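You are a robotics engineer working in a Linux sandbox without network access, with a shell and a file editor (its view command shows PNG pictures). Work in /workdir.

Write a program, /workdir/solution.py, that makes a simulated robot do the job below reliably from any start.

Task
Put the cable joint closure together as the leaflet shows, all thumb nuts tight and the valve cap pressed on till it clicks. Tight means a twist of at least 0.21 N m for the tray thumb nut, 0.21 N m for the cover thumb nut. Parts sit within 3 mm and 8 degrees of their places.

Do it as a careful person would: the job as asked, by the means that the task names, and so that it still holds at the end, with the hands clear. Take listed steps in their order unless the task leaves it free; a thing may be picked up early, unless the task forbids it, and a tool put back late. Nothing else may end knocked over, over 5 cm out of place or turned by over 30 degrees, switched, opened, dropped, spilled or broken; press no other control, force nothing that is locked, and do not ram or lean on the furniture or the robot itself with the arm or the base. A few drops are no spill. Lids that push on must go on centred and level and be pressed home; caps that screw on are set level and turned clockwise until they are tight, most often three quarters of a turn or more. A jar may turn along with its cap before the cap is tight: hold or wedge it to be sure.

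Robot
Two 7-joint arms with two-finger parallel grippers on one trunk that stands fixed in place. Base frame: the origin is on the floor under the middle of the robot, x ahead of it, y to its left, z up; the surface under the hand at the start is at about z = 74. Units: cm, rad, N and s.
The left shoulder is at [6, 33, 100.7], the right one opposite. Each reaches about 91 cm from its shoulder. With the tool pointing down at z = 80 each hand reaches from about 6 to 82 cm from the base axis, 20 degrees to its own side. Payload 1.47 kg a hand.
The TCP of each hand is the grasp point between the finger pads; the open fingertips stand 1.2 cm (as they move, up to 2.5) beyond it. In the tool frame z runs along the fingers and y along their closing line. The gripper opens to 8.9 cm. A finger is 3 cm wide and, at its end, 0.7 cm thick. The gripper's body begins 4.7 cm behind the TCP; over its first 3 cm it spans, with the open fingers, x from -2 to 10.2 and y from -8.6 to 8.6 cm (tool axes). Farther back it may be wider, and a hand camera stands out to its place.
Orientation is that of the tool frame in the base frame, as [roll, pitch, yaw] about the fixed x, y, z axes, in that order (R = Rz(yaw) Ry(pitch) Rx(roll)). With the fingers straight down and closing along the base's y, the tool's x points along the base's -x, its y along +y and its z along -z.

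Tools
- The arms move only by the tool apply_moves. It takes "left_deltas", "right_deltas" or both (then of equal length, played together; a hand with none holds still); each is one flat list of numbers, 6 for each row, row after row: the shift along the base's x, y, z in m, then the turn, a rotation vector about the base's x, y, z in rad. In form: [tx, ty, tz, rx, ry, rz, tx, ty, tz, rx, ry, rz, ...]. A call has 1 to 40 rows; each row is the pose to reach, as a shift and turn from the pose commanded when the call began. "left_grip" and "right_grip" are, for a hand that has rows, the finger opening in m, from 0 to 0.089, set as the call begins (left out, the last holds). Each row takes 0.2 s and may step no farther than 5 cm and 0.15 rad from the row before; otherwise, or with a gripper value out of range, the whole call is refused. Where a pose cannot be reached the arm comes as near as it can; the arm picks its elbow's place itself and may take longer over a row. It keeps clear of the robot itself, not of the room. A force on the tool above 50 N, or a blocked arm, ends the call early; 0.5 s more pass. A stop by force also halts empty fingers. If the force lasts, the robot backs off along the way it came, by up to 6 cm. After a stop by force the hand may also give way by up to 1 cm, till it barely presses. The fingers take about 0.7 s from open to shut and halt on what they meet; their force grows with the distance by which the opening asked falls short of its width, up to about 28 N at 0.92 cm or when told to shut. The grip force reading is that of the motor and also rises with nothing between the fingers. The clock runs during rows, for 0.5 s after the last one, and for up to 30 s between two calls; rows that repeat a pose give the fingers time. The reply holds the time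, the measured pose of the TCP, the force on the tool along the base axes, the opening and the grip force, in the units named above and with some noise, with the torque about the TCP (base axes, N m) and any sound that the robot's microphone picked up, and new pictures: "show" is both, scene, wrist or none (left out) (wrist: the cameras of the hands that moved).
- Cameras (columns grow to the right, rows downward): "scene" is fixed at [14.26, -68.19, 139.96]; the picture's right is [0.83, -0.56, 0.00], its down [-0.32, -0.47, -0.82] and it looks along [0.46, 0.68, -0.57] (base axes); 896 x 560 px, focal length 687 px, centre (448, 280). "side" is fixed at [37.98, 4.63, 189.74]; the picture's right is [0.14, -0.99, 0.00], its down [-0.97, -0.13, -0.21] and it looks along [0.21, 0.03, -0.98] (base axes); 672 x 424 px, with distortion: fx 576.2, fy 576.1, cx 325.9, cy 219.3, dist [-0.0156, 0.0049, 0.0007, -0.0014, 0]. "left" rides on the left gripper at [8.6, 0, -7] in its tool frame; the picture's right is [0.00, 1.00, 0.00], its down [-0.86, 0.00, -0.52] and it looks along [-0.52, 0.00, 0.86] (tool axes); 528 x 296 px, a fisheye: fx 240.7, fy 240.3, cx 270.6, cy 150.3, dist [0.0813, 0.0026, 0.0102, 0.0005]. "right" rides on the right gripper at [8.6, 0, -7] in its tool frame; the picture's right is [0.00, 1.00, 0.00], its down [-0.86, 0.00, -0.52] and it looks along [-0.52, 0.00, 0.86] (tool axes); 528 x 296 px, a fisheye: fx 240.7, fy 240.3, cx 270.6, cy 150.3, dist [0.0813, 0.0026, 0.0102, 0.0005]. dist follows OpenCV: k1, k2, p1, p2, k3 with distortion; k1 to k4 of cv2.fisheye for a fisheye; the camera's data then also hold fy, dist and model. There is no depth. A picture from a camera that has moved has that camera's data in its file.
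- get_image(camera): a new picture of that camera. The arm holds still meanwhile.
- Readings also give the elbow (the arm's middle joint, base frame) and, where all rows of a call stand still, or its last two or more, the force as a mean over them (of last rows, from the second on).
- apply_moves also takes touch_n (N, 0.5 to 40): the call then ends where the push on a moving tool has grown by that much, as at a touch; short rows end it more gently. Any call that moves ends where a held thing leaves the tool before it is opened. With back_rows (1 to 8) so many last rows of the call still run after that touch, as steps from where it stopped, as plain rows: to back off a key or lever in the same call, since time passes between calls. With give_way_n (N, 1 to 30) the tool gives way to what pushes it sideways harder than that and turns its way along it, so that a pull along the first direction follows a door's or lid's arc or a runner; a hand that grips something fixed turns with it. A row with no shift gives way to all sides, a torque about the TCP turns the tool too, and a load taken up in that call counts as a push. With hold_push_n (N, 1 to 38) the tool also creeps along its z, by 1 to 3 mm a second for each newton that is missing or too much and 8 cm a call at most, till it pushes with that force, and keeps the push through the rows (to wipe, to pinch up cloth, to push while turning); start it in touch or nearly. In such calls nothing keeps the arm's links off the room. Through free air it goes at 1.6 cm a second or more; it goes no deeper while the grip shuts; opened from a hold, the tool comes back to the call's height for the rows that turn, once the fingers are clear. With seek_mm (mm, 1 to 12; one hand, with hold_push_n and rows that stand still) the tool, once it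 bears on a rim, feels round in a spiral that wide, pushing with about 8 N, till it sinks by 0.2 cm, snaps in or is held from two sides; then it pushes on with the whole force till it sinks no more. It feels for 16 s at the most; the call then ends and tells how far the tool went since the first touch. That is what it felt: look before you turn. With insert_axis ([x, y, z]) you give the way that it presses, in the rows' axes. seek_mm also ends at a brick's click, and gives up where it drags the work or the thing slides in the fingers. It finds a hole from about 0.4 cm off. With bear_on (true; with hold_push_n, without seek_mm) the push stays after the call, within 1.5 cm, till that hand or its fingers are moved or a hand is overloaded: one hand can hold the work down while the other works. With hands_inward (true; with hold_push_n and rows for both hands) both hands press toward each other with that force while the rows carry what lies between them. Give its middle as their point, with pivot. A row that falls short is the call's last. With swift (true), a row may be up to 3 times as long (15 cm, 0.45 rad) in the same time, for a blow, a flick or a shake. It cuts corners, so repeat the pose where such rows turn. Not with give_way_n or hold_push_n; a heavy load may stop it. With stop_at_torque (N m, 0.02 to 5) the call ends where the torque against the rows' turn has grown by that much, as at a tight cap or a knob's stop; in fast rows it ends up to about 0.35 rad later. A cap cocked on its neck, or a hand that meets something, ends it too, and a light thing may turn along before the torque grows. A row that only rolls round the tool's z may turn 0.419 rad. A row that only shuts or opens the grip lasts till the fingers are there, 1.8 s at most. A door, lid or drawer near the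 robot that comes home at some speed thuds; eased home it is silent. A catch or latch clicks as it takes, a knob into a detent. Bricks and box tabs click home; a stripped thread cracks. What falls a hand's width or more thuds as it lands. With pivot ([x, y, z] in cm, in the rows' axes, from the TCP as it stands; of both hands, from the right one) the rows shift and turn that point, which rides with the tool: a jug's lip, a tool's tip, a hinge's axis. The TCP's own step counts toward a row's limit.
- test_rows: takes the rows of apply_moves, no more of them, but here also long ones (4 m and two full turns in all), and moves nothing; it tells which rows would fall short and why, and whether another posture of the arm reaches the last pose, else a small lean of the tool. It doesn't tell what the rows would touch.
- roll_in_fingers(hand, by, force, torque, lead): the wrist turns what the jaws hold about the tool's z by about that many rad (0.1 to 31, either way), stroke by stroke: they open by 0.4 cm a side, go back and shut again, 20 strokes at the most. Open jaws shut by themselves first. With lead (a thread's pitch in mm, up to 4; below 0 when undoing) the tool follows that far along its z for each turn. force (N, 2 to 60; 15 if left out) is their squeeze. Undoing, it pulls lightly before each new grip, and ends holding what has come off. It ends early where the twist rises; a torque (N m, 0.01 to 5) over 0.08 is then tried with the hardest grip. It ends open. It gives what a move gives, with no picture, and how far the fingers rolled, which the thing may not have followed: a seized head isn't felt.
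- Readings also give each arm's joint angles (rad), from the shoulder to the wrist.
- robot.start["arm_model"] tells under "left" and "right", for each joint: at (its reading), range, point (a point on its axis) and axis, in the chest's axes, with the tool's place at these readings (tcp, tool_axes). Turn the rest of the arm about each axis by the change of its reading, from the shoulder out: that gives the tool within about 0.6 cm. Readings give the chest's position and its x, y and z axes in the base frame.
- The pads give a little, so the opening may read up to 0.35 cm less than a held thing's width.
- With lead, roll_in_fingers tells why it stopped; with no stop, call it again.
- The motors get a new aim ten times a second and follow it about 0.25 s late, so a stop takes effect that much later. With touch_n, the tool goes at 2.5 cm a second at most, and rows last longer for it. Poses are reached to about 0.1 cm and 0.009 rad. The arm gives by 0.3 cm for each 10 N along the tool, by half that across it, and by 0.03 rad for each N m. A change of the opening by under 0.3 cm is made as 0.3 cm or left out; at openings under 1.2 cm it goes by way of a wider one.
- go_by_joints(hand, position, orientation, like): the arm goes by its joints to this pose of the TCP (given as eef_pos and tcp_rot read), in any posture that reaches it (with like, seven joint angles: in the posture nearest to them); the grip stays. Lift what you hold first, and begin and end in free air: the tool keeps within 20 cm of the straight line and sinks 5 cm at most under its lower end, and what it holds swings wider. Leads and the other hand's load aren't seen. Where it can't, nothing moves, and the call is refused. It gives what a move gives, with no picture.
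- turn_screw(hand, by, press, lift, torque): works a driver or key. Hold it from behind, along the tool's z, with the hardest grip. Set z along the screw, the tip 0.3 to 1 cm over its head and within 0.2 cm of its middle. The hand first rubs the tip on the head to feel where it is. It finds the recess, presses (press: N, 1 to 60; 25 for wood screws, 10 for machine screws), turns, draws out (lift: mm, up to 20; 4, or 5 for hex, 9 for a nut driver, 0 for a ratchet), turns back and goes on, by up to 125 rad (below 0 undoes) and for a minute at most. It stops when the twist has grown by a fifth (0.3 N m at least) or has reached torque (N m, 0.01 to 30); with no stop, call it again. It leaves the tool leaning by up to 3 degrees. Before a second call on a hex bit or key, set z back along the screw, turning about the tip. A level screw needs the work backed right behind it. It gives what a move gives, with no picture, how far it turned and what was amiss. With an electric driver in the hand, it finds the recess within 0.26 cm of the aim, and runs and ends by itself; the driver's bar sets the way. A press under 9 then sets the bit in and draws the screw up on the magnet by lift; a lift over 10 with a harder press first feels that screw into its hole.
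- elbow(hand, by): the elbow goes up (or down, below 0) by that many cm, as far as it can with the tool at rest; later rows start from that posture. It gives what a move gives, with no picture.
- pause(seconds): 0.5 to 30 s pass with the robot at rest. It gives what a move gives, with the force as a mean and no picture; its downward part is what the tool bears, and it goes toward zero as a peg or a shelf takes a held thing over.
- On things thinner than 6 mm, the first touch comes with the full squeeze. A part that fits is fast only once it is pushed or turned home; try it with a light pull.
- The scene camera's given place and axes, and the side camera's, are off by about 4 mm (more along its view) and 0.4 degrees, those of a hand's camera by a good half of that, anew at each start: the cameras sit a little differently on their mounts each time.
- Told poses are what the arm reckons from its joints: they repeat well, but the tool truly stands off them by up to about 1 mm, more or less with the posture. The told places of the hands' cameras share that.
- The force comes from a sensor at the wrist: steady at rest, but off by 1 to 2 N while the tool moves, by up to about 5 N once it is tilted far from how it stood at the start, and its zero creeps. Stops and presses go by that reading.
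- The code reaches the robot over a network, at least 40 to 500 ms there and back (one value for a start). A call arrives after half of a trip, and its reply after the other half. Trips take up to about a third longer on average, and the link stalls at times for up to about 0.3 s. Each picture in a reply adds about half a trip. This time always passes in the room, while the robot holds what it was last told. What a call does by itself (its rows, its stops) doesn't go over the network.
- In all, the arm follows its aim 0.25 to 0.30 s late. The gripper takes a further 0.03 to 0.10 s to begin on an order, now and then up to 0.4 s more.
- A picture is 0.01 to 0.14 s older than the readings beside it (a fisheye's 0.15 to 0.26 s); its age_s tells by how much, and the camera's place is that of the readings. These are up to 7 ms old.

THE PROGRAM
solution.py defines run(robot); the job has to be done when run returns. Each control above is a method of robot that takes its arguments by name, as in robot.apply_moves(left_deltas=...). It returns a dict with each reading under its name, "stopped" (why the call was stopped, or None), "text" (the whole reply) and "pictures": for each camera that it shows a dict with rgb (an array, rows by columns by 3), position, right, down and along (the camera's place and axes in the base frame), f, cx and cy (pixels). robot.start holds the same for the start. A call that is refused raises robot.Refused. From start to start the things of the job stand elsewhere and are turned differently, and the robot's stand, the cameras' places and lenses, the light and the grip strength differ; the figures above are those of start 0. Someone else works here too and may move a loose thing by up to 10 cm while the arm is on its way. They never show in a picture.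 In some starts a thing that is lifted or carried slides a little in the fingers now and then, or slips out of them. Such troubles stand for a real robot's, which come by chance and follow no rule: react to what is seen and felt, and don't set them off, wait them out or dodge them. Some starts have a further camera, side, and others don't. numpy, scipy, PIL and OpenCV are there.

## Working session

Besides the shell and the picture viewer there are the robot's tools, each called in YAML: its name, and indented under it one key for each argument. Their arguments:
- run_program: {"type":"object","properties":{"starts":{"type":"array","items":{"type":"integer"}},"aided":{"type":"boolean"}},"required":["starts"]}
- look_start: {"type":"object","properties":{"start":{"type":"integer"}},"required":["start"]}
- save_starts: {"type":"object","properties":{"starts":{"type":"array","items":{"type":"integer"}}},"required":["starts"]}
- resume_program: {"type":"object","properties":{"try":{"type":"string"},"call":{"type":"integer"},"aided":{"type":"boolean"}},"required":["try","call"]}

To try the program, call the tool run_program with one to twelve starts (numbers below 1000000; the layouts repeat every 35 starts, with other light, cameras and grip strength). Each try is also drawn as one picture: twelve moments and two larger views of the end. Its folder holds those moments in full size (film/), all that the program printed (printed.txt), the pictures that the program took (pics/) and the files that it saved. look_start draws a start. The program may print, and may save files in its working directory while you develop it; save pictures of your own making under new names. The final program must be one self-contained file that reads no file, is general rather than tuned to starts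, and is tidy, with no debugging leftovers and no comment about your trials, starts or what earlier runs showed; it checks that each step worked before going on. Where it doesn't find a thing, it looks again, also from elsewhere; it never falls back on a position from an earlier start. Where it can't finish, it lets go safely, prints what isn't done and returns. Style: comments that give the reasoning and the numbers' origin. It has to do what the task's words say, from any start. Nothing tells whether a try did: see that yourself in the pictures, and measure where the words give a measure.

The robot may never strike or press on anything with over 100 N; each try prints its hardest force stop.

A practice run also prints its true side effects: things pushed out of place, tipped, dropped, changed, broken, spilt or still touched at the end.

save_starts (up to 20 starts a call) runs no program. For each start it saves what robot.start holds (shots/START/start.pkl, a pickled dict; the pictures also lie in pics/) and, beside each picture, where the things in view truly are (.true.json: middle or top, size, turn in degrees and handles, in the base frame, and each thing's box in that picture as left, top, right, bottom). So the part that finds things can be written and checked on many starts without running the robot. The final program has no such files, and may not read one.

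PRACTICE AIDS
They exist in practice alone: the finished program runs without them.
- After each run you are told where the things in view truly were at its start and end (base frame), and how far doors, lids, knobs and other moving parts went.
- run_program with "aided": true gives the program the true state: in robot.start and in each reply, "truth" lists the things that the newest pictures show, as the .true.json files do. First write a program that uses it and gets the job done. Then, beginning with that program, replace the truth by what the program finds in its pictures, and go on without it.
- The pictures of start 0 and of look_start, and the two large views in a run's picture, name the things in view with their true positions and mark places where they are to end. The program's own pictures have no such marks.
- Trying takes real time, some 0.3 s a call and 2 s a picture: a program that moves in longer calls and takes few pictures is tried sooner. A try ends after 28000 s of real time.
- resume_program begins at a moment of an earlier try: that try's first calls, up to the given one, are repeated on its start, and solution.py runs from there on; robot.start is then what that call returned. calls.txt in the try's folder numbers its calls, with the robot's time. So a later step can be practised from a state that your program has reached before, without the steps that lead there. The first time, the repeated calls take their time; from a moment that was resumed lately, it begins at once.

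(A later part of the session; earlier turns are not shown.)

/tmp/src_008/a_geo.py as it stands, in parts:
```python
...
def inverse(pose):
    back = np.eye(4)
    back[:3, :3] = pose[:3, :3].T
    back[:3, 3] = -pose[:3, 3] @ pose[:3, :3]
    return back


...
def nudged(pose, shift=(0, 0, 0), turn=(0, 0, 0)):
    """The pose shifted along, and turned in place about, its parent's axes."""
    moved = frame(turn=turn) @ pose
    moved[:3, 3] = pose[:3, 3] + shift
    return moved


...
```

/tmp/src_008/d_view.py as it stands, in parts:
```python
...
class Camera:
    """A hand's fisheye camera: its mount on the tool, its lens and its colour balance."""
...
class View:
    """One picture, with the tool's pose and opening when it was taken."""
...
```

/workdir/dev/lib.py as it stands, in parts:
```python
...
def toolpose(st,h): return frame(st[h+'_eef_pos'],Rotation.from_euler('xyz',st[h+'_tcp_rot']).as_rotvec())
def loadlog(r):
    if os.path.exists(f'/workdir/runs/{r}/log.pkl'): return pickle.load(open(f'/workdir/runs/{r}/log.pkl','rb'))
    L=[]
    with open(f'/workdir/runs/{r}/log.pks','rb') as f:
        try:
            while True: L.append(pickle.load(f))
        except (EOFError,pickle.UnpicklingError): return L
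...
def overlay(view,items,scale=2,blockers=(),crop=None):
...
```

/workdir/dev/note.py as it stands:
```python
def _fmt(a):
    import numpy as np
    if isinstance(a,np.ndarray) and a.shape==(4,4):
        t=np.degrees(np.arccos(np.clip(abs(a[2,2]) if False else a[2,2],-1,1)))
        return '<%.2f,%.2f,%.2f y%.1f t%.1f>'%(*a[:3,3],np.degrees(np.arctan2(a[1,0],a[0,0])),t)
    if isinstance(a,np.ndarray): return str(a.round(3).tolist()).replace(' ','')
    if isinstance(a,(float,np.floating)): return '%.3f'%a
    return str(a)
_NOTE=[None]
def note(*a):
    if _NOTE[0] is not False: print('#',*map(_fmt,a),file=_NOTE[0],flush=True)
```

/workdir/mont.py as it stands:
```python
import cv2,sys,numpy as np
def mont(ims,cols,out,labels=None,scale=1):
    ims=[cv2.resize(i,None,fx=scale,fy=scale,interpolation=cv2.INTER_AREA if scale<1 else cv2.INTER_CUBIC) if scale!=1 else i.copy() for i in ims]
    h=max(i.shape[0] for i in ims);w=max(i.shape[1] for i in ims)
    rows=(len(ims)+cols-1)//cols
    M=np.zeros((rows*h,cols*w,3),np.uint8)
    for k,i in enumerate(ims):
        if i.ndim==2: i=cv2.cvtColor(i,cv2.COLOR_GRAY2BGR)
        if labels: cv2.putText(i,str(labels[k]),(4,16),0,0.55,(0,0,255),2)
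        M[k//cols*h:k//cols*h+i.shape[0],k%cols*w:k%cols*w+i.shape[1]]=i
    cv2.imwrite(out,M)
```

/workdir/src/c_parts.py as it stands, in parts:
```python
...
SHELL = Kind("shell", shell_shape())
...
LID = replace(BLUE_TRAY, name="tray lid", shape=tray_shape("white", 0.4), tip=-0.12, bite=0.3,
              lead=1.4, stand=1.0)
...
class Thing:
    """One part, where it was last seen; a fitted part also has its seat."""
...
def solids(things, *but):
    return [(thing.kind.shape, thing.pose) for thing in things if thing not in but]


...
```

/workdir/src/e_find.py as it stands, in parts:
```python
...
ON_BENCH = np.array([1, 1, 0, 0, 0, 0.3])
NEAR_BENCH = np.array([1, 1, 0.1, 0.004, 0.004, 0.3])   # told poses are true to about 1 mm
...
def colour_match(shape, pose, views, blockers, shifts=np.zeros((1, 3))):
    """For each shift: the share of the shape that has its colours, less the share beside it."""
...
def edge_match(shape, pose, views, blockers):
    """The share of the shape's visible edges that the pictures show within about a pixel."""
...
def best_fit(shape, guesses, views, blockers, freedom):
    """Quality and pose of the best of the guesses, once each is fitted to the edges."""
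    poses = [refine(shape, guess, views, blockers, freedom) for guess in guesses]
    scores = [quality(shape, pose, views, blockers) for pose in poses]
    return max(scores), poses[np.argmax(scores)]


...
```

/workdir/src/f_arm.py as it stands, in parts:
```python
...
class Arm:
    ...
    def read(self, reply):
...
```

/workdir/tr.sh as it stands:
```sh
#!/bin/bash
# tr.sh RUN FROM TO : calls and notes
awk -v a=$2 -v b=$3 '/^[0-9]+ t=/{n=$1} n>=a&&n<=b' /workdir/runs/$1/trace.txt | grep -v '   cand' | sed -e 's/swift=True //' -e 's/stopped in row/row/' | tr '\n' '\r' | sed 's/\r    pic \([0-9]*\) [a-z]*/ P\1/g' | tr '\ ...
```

```bash
cd /workdir && cat >> dev/lib.py <<'E'
KINDS={k.name:k for k in list(globals().values()) if isinstance(k,Kind)}
def viewof(e):
    h=e['cam']; T=toolpose(e['state'],h); c=Camera(e['pic'],T)
    if 'cams' in e: vars(c).update(e['cams'][h])
    return View(e['pic']['rgb'],c,T,e['state'][h+'_width'])
def thingsof(e): return [Thing(KINDS[n],p,s) for n,p,s in e['things']]
E
for s in 103 104 109 111; do echo "== $s"; n=$(grep -n "SETBACK tray thumb nut" runs/009_start$s/trace.txt | head -1 | cut -d: -f1); sed -n "$((n-32)),$((n-1))p" runs/009_start$s/trace.txt | grep -o "Tz=[-0-9.]*" | cut -c4- | tr '\n' ' '; echo;  sed -n "$((n-32)),$((n-1))p" runs/009_start$s/trace.txt | grep -o " w=[-0-9.]*" | cut -c4- | tr '\n' ' '; p=$(sed -n "$n,\$p" runs/009_start$s/trace.txt | grep -m1 " pic " | awk '{print $2}'); python3 - <<E
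exec(open('/workdir/dev/lib.py').read())
L=loadlog('009_start$s'); e=L[$p]; v=viewof(e); T=thingsof(e); sh=T[0]
g=[nudged(sh.pose,turn=(0,0,a)) for a in np.arange(-1.3,.3,.04)]
sc,P=best_fit(SHELL.shape,g,[v],[],ON_BENCH); note('\n',sh.pose,sc,P)
E
done
```

```text
== 103
-0.08 -0.01 0.08 0.12 0.09 0.08 0.12 0.09 0.16 0.13 0.15 0.19 0.23 0.23 0.17 0.18 0.34 0.23 0.28 0.24 0.27 0.19 0.19 0.15 0.12 0.08 0.06 0.02 0.13 0.22 0.31 0.35 
2.8 3.72 2.76 2.76 2.76 2.76 2.76 2.76 2.76 2.76 2.76 2.76 2.76 2.76 2.76 2.76 2.76 2.76 2.76 2.76 2.8 2.8 2.8 2.8 2.8 2.76 2.76 2.76 2.72 2.67 2.72 2.72 # 
 <48.11,2.44,74.04 y178.9 t0.1> 0.688 <48.06,2.46,74.04 y178.8 t0.1>
== 104
-0.05 0.0 0.07 0.11 0.14 0.13 0.18 0.14 0.15 0.18 0.23 0.15 0.23 0.28 0.24 0.28 0.33 0.35 0.33 0.32 0.29 0.15 0.24 0.25 0.2 0.18 0.12 0.11 0.06 0.11 0.21 0.32 
2.75 3.69 2.72 2.72 2.72 2.72 2.72 2.72 2.72 2.72 2.72 2.72 2.72 2.72 2.72 2.72 2.72 2.72 2.75 2.75 2.75 2.79 2.79 2.79 2.79 2.79 2.75 2.75 2.75 2.72 2.68 2.72 # 
 <55.93,-8.95,73.97 y-89.4 t0.1> 0.014 <56.13,-9.32,73.97 y-125.2 t0.1>
== 109
-0.11 -0.01 0.17 0.18 0.18 0.14 0.19 0.21 0.18 0.29 0.31 0.3 0.36 0.19 0.2 0.21 0.17 0.14 0.13 0.09 0.08 0.04 -0.02 0.14 0.22 0.29 0.27 0.28 0.22 0.21 0.2 0.17 
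2.72 3.64 2.72 2.72 2.72 2.72 2.72 2.72 2.72 2.72 2.72 2.72 2.76 2.76 2.76 2.8 2.8 2.8 2.8 2.8 2.76 2.76 2.72 2.72 2.72 2.72 2.76 2.76 2.76 2.8 2.8 2.8 # 
 <56.08,5.95,74.00 y-90.0 t0.1> 0.683 <55.97,6.00,74.00 y-90.0 t0.1>
== 111
-0.08 0.0 0.09 0.07 0.06 0.08 0.08 0.16 0.13 0.19 0.14 0.23 0.2 0.16 0.21 0.19 0.19 0.11 0.1 0.1 0.04 0.11 0.26 0.3 0.29 0.28 0.32 0.36 0.39 0.35 0.26 0.25 
2.72 3.64 2.8 2.8 2.8 2.8 2.8 2.8 2.8 2.8 2.8 2.8 2.8 2.8 2.8 2.8 2.8 2.8 2.76 2.76 2.76 2.72 2.67 2.72 2.72 2.72 2.72 2.72 2.72 2.76 2.76 2.76 # 
 <56.13,6.01,74.01 y-89.7 t0.3> 0.673 <56.05,6.12,74.01 y-90.5 t0.3>
```

```bash
cd /workdir && grep -h -o "heard: [a-z ,]*" runs/009_start*/trace.txt | sort | uniq -c; cat > sm.py <<'E'
import sys,re
# one line per pick-and-place
for r in sys.argv[1:]:
    print('==',r); cur=''; n=0
    for l in open(f'/workdir/runs/{r}/trace.txt'):
        l=l.rstrip()
        m=re.match(r'(\d+) t=([\d.]+)',l)
        if m:
            n=m.group(1)
            if 'elbow' in l: cur+=' E'
            if 'go_by' in l: cur+=' UNFOLD'
            if '!!' in l:
                t=l.split('!!')[1]
                if 'heard' in t: cur+=' ['+re.search('heard: [a-z ,]*',t).group(0)+']'
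                if 'left the tool' in t: cur+=' [SLIP]'
                elif 'stopped' in t and 'touch' not in t and 'torque' not in t and 'sank' not in t: cur+=' ['+t[:90]+']'
            continue
        if l.startswith('REFUSED'): cur+=' '+l[:200]
        if not l.startswith('# '): continue
        w=l[2:]; nums=lambda s:[float(x) for x in re.findall(r'-?\d+\.?\d*(?:e-?\d+)?',s)]
        if w.startswith('PLAN'):
            print(cur); m=re.match(r'PLAN (.*?) ([\d.]+) (\w)\w+ (\w)\w+ ([\d.]+) <.*?> <.*? t([\d.]+)>',w)
            cur=f'{n} {m[1][:12]} c{float(m[2]):.1f}{m[3].upper()}'+('' if m[4]=='T' else ' STAGE')+(f' lean{180-float(m[6]):.0f}' if float(m[6])<178 else '')+(' snug' if m[5]<'0.5' else '')
        elif w.startswith('track'):
            v=nums(w)
            if v[0]<0.62 or max(map(abs,v[-3:]))>0.3: cur+=f' trk({w.split()[1]} {v[0]:.2f} d{max(map(abs,v[-3:])):.2f})'
        elif w.startswith('inhand'): v=nums(w); cur+=' in(%.2f|%.2f %.2f r%.2f|%.2f %.2f %.2f)'%(v[0],v[1],v[3],v[4],*v[5:8])
        elif w.startswith('stud'): v=nums(w); cur+=' stud(%.2f %.2f %.2f)'%(v[0],v[1],v[3])
        elif w.startswith('touch'): cur+=' T%.2f'%nums(w)[2]
        elif w.startswith('seek'): cur+=' SEEK(%.2f %.2f %.2f)'%tuple(nums(w)[:3])
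        elif w.startswith('pressed'): v=nums(w); cur+=' P%.2f@%.0f'%(v[2],v[5])
        elif w.startswith('seated'): v=nums(w); cur+=' S(%.2f xy%.2f z%.2f)'%(v[0],(v[1]**2+v[2]**2)**.5,v[3])
        elif w.startswith(('SETBACK','found','twist','END','recheck')): cur+=' {'+w[:150]+'}'
    print(cur)
E
python3 sm.py 009_start103 009_start104 009_start109 009_start111 | grep -v "tray thumb" | sed 's/0\././g'
```

```text
      1 heard: thud, thud
== 009_start103
 E E
19 blanking sea c1.6R lean15 E trk(blanking .83 d.32) in(-.03|-.13 .02 r-.03|.44 .45 .48) T-.03 P-.10@26 S(.81 xy.06 z.05)
32 cable seal c.2L in(.04|-.06 .05 r-.01|.71 .73 .73) T1.28 P.08@27 S(.71 xy.06 z-.11)
44 cable seal c.7L in(.04|.13 -.07 r.00|.70 .72 .73) T.01 P-.06@26 S(.65 xy.05 z-.03)
55 blanking sea c1.8L lean15 in(-.03|-.12 .02 r-.02|.58 .59 .60) T-.03 P-.12@26 S(.83 xy.06 z.15)
66 cartridge c.6R trk(cartridge .74 d.33) in(-.01|.04 -.00 r.01|.55 .54 .57) T.07 P.05@9 S(.64 xy.02 z-.03)
78 earth link c1.7R in(-.01|-.24 .03 r-.11|.55 .54 .55) T.02 P.01@11 S(.69 xy.03 z-.04)
89 blue tray c1.2R in(-.05|-.05 -.01 r-.00|.71 .86 .87) T-.04 P-.04@6 S(.85 xy.05 z-.06)
100 orange tray c1.6R in(.02|.20 -.21 r.01|.77 .78 .75) T-.03 P-.03@6 S(.89 xy.07 z-.03)
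111 green tray c.9R in(-.03|-.04 .04 r-.00|.80 .84 .87) T.05 P.02@5 S(.87 xy.05 z-.04)
122 brown tray c.9R in(-.09|.04 -.17 r.01|.44 .69 .73) T-.13 P-.13@7 S(.82 xy.07 z.02)
133 tray lid c2.6R lean15 in(-.01|-.01 .06 r-.00|.78 .78 .89) T.09 P.07@6 S(.90 xy.06 z.06)
== 009_start104
 E
18 blanking sea c.2R E in(-.01|-.25 .17 r-.02|.63 .63 .72) T.03 P-.04@26 S(.80 xy.01 z-.01)
31 cable seal c.4R trk(cable .00 d.00) {SETBACK cable seal it is not where it was} {found again cable seal <46.38,-14.78,74.00 y31.3 t.0>}
36 cable seal c7.6R STAGE lean45 snug in(.09|.11 -.10 r-.02|.41 .73 .72)
46 cable seal c.2R E UNFOLD in(.09|.08 .02 r.00|.64 .70 .71) T.09 P.00@25 S(.72 xy.02 z-.07)
60 cable seal c2.6L lean15 in(.03|-.13 .03 r-.03|.56 .56 .68) T.05 P-.03@25 S(.71 xy.04 z.14)
72 blanking sea c5.3R STAGE lean30 in(.05|-.02 -.03 r-.02|.47 .57 .59)
83 blanking sea c.2R in(.03|-.25 .20 r-.02|.60 .60 .66) T.02 P-.05@25 S(.81 xy.03 z-.05)
94 cartridge c.3R in(.05|.10 .00 r.01|.48 .57 .59) T.08 P.08@9 S(.66 xy.01 z-.05)
105 earth link c1.4R in(-.11|-.10 -.08 r-.03|.59 .67 .67) T.02 P.02@12 S(.68 xy.04 z-.05)
116 blue tray c1.1R in(.02|.03 -.03 r.00|.82 .85 .86) T-.01 P-.02@6 S(.90 xy.08 z-.13)
127 orange tray c.8R in(.06|.06 -.02 r-.00|.70 .86 .88) T-.16 P-.17@5 S(.86 xy.08 z-.12)
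138 green tray c.8R in(.04|.05 -.01 r.00|.72 .82 .81) T-.01 P-.02@6 S(.88 xy.03 z-.12)
149 brown tray c1.2R in(.00|.14 -.25 r.02|.64 .64 .76) T.09 P.07@5 S(.87 xy.03 z-.17)
160 tray lid c1.5R in(.07|-.03 .11 r-.00|.61 .64 .86) trk(shell .80 d.95) T1.53 SEEK(.06 -.24 1.52) in(.00|-.07 .11 r-.00|.65 .65 .85) T1.50 SEEK(.10 -.18 1.49) {SETBACK tray lid it did not go in} in(.01|-.07 -.09 r-.06|.54 .54 .53)
178 tray lid c.8R in(.06|.07 -.03 r-.00|.80 .87 .89) trk(shell .85 d.92) T-.06 P-.07@5 S(.89 xy.08 z-.02)
== 009_start109
 E
18 blanking sea c.6L in(.09|-.14 .15 r-.02|.46 .48 .66) T-.06 P-.68@22 S(.79 xy.04 z-.02)
29 cable seal c.4L in(.09|.06 .02 r-.01|.51 .57 .71) T.05 P-.54@22 S(.73 xy.04 z-.01)
40 cable seal c.5L in(.07|.04 .04 r.00|.49 .52 .77) T.04 P-.59@22 S(.72 xy.03 z.06)
51 blanking sea c1.5L trk(blanking .00 d.00) {SETBACK blanking seal it is not where it was} E {found again blanking seal <75.77,4.64,74.00 y159.6 t.0>}
57 blanking sea c4.6L STAGE lean15 in(.00|-.09 .12 r.01|.58 .58 .61)
67 blanking sea c.3L in(.07|-.14 .14 r-.02|.44 .45 .69) T-.02 P-.60@22 S(.80 xy.02 z-.02)
78 cartridge c.6R E in(-.04|.04 -.08 r.01|.53 .55 .58) T-.05 P-.05@10 S(.64 xy.01 z-.04)
91 earth link c1.4R in(-.03|-.06 -.01 r-.02|.63 .61 .66) T.05 P.04@12 S(.68 xy.04 z-.07)
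102 blue tray c1.2R in(.00|.01 -.05 r-.00|.71 .72 .87) T-.09 P-.09@6 S(.88 xy.08 z-.10)
113 orange tray c.9R in(-.02|.11 -.19 r.01|.78 .78 .74) T-.05 P-.03@6 trk(shell .82 d.62) S(.78 xy.05 z-.05)
124 green tray c.8R in(.02|.09 -.16 r.02|.71 .73 .71) trk(shell .83 d.63) T.02 P.01@5 S(.89 xy.04 z-.08)
135 brown tray c3.5R snug in(-.01|-.01 -.03 r-.00|.70 .70 .74) T-.09 P-.09@4 S(.85 xy.02 z-.08)
146 tray lid c.9R in(-.00|-.00 .00 r-.00|.74 .74 .84) T.06 P.02@5 S(.85 xy.02 z.03)
== 009_start111

17 blanking sea c.2L in(.02|-.20 .12 r-.02|.39 .39 .57) T.01 P-.02@24 S(.76 xy.03 z.03)
28 cable seal c.3L in(.01|-.01 .04 r.00|.47 .47 .68) T-.02 P-.04@25 S(.70 xy.06 z-.05)
39 cable seal c1.5L in(-.14|-.00 -.10 r.01|.39 .48 .69) T2.83 P-.12@24 S(.71 xy.05 z-.04)
50 blanking sea c1.5L in(.06|-.19 .16 r-.02|.41 .41 .60) T.01 P-.03@25 S(.77 xy.02 z-.10)
61 cartridge c.9R E in(-.00|.07 -.08 r.01|.49 .49 .50) T.03 P.02@10 S(.66 xy.04 z-.01)
74 earth link c1.5R in(-.07|-.08 -.08 r-.04|.59 .66 .67) T.09 P.07@11 S(.64 xy.04 z-.05)
85 blue tray c1.2R in(-.02|.01 -.08 r.01|.66 .68 .81) T-.05 P-.04@4 S(.87 xy.05 z-.14)
96 orange tray c.8R in(.12|.13 -.06 r-.00|.51 .62 .86) T-.09 P-.08@6 S(.86 xy.05 z-.09)
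107 green tray c.7R in(-.09|-.06 -.06 r.01|.52 .69 .76) T.00 P-.02@6 S(.88 xy.13 z-.07)
118 brown tray c.8R in(-.00|.03 -.07 r.01|.68 .67 .76) T.01 P.00@5 S(.83 xy.04 z-.14)
129 tray lid c1.0R E in(.03|.02 .03 r-.00|.54 .57 .85) T.16 P.13@6 S(.89 xy.07 z.03)
```

```bash
cd /workdir && ./tr.sh 009_start104 36 51 200 | grep -v "^# track"; grep -h " elbow " runs/009_start1*/trace.txt -B1 | grep -o "t=[0-9.]* \|q=.*" | tr '\n' ' ' | cut -c1-900; ./tr.sh 009_start104 166 167 160
```

```text
36 t=113.7 right_grip=0.089 right=7x[10.0,8.02,-0.01,-0.0,0.0,0.0] -> p=[40.54,-1.84,88.93] F=[-0.4,0.1,0.4] Tz=0.01 w=8.83 g=0.0 q=[1.2,-0.1,-0.4,2.4,-0.7,0.5,1.4] P27
# found again cable seal <46.38,-14.78,74.00 y31.3 t0.0>
# PLAN cable seal 7.571 right False 0.300 <46.38,-14.78,74.00 y31.3 t0.0> <45.86,-15.09,78.00 y31.3 t135.0> <40.50,-14.60,78.00 y90.0 t135.0>
37 t=123.0 right_grip=0.0375 right=8x[-0.71,-16.93,-3.89,0.09,-0.33,0.54] -> p=[39.79,-18.72,85.09] F=[0.1,0.4,0.9] Tz=-0.03 w=3.8 g=0.0 q=[1.3,-0.7,-1.4,2.8,-2.5,0.2,1.7] P28
38 t=124.6 right=5x[4.08,2.5,-4.81,0.0,0.0,-0.01] -> p=[43.95,-16.26,80.3] F=[0.0,0.4,1.2] Tz=-0.05 w=3.8 g=0.0 q=[1.8,-0.7,-1.8,2.7,-2.6,0.4,1.8] P29
39 t=126.8 touch_n=4 right=7x[1.93,1.14,-2.22,-0.0,-0.0,0.0] -> p=[45.8,-15.14,78.06] F=[-0.1,-0.2,0.6] Tz=-0.01 w=3.8 g=0.1 q=[2.0,-0.8,-1.9,2.6,-2.6,0.5,1.8]
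40 t=128.0 right_grip=0.0 right=2x[0.0,0.0,0.0,-0.0,0.0,-0.0] -> p=[45.84,-15.17,78.08] F=[-0.5,-0.2,1.3] Tz=-0.05 w=3.19 g=28.2 q=[2.0,-0.8,-1.9,2.6,-2.6,0.5,1.8] P30
# gripped 0.040 [-0.002,-0.056,0.029]
41 t=129.0 right=2x[-2.43,-1.45,2.83,-0.0,0.0,-0.0] -> p=[43.33,-16.59,80.85] F=[-0.2,-0.1,0.1] Tz=-0.01 w=3.19 g=27.7 q=[1.8,-0.7,-1.7,2.7,-2.6,0.4,1.8]
42 t=132.1 right=12x[-2.88,1.96,8.12,0.0,-0.0,1.03] -> p=[40.5,-14.57,88.95] F=[0.0,-0.2,0.2] Tz=-0.03 w=3.19 g=27.9 q=[2.2,-0.6,-2.1,2.1,-2.7,-0.7,1.3] P31
# inhand cable seal 0.092 [0.109,-0.014,-0.102] -0.019 0.405 0.727 0.724
43 t=133.5 right=4x[-0.0,-0.06,-8.49,0.0,-0.0,-0.0] -> p=[40.51,-14.62,80.51] F=[0.1,0.0,0.3] Tz=-0.01 w=3.19 g=28.4 q=[2.3,-0.8,-2.3,2.2,-2.7,-0.6,1.1]
44 t=135.6 touch_n=3 right=7x[-0.0,-0.02,-3.01,0.0,-0.0,-0.0] -> p=[40.49,-14.66,78.08] F=[0.8,0.0,1.0] Tz=0.03 w=3.19 g=27.5 q=[2.4,-0.8,-2.3,2.1,-2.7,-0.5,1.0] !! row 7 (right hand): touch
45 t=136.6 right_grip=0.0375 right=1x[0.0,0.0,0.0,-0.0,-0.0,0.0] -> p=[40.48,-14.66,78.08] F=[0.4,-0.4,0.8] Tz=0.02 w=3.72 g=0.1 q=[2.4,-0.8,-2.3,2.1,-2.7,-0.5,1.0]
46 t=138.2 right=5x[0.02,-4.95,4.95,-0.0,-0.0,-0.0] -> p=[40.51,-19.62,83.0] F=[0.2,0.1,0.2] Tz=-0.01 w=3.72 g=0.0 q=[2.2,-0.7,-2.3,2.2,-2.7,-0.7,1.0] P32
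# PLAN cable seal 0.240 right True 0.700 <40.50,-14.00,74.00 y90.0 t0.0> <40.50,-14.00,78.00 y-0.0 t180.0> <53.71,4.04,80.42 y0.2 t179.8>
47 t=139.6 elbow hand=right by=30 -> p=[40.51,-19.61,82.99] F=[0.3,0.2,0.7] Tz=0.02 w=3.72 g=0.0 q=[2.7,-0.5,-2.9,2.2,-2.3,-0.9,0.6] !! right hand out of reach, approached as far as the arm can: row 1
48 t=142.0 right_grip=0.034 right=13x[-0.01,5.61,5.01,-0.62,0.61,-1.48] -> p=[40.56,-15.62,89.01] F=[0.1,0.3,0.2] Tz=0.02 w=3.4 g=0.1 q=[3.1,-0.3,-2.7,2.0,-3.1,-0.9,3.1] !! right hand out of reach, ap
49 t=146.3 go_by_joints hand=right position=[40.5, -14.0, 94.0] like=[0.5, 0.0, 0.0, 1.6, 0.0, 1.5, 0.5] orientation=[3.14, 0.0, -0.0] -> p=[40.44,-14.03,93.99] F=[0.5,0.2,0.0] Tz=0.0 w=3.4 g=0.1 q=[0
50 t=147.7 right_grip=0.034 right=4x[0.06,0.03,-5.99,-0.0,0.0,-0.0] -> p=[40.55,-13.96,88.03] F=[0.4,0.1,-0.4] Tz=0.01 w=3.4 g=0.1 q=[0.5,-0.1,0.0,2.4,0.0,0.8,0.5] P34
51 t=149.3 right=5x[0.05,0.02,-6.81,0.0,-0.0,-0.0] -> p=[40.58,-13.98,81.18] F=[-0.1,0.3,0.1] Tz=0.0 w=3.4 g=0.1 q=[0.5,0.0,0.1,2.5,-0.0,0.6,0.5] P35
t=3.3  q=[0.5,-0.3,-0.8,2.2,-0.2,1.1,-0.2] t=4.7  q=[0.7,-0.6,-0.4,2.3,-0.2,1.4,-2.7] !! left hand out of reach, approached as far as the arm can: row 1 t=22.8  q=[0.1,-0.6,-0.3,2.6,-0.1,0.6,-0.2] !! right hand out of reach, approached as far as the arm can: row 1 t=84.9  q=[-0.3,-0.2,-0.1,2.2,-0.0,1.1,-0.4] t=86.5  q=[0.5,-0.3,-0.9,2.2,-0.2,1.2,-0.2] !! right hand out of reach, approached as far as the arm can: row 1 t=20.0  q=[0.1,-0.6,-0.3,2.6,-0.1,0.6,-0.1] !! right hand out of reach, approached as far as the arm can: row 1 t=79.8  q=[-0.5,-0.2,0.1,2.2,0.0,1.1,-0.4] t=81.2  q=[0.6,-0.3,-0.9,2.2,-0.3,1.2,-0.2] !! right hand out of reach, approached as far as the arm can: row 1 t=139.6  q=[2.7,-0.5,-2.9,2.2,-2.3,-0.9,0.6] !! right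 hand out of reach, approached as far as the arm can: row 1 t=631.9  q=[0.4,0.7,-0.4,1.5,0.4,0.6,-0.2] !! left hand out of reach, approached as far as the arm
166 t=384.9 right=13x[-20.32,35.33,7.86,-0.0,-0.0,2.17] -> p=[55.96,-11.54,88.98] F=[0.0,0.2,-0.4] Tz=0.0 w=5.4 g=27.7 q=[0.2,0.3,0.3,1.9,-0.1,1.0,-1.1] P87
# inhand tray lid 0.067 [-0.029,-0.001,0.113] -0.003 0.614 0.636 0.859
# track shell 0.801 <55.99,-8.09,73.96 y-89.6 t0.1> [0.002,0.955,-0.017]
167 t=386.2 right=3x[0.02,0.91,-5.6,-0.0,0.0,0.0] -> p=[56.05,-10.64,83.33] F=[0.0,0.3,-0.2] Tz=0.0 w=5.4 g=28.0 q=[0.2,0.4,0.3,1.9,-0.1,0.8,-1.1]
```

```bash
cd /workdir && cat > /tmp/a.py <<'E'
exec(open('/workdir/dev/lib.py').read())
L=loadlog('009_start104'); e=L[87]; v=viewof(e); T=thingsof(e); sh=T[0]
lid=[t for t in T if t.kind is LID][0]; lid.pose=v.tool@inverse(e['grasp'])
B=solids(T,sh); ims=[]
for d in (0,0.95):
    g=nudged(sh.pose,(0,d,0)); sc,P=best_fit(SHELL.shape,[g],[v],B,NEAR_BENCH)
    note(g,sc,P,edge_match(SHELL.shape,P,[v],B),colour_match(SHELL.shape,P,[v],B))
    ims.append(overlay(v,[(SHELL.shape,P)],1.5,B))
mont(ims,2,'/workdir/v/a.png')
E
python3 /tmp/a.py
```

```text
# <55.99,-9.05,73.97 y-89.6 t0.1> 0.782 <56.00,-9.05,73.96 y-89.6 t0.1> 0.930 [0.658]
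# <55.99,-8.10,73.97 y-89.6 t0.1> 0.801 <55.99,-8.10,73.96 y-89.6 t0.1> 0.913 [0.703]
```

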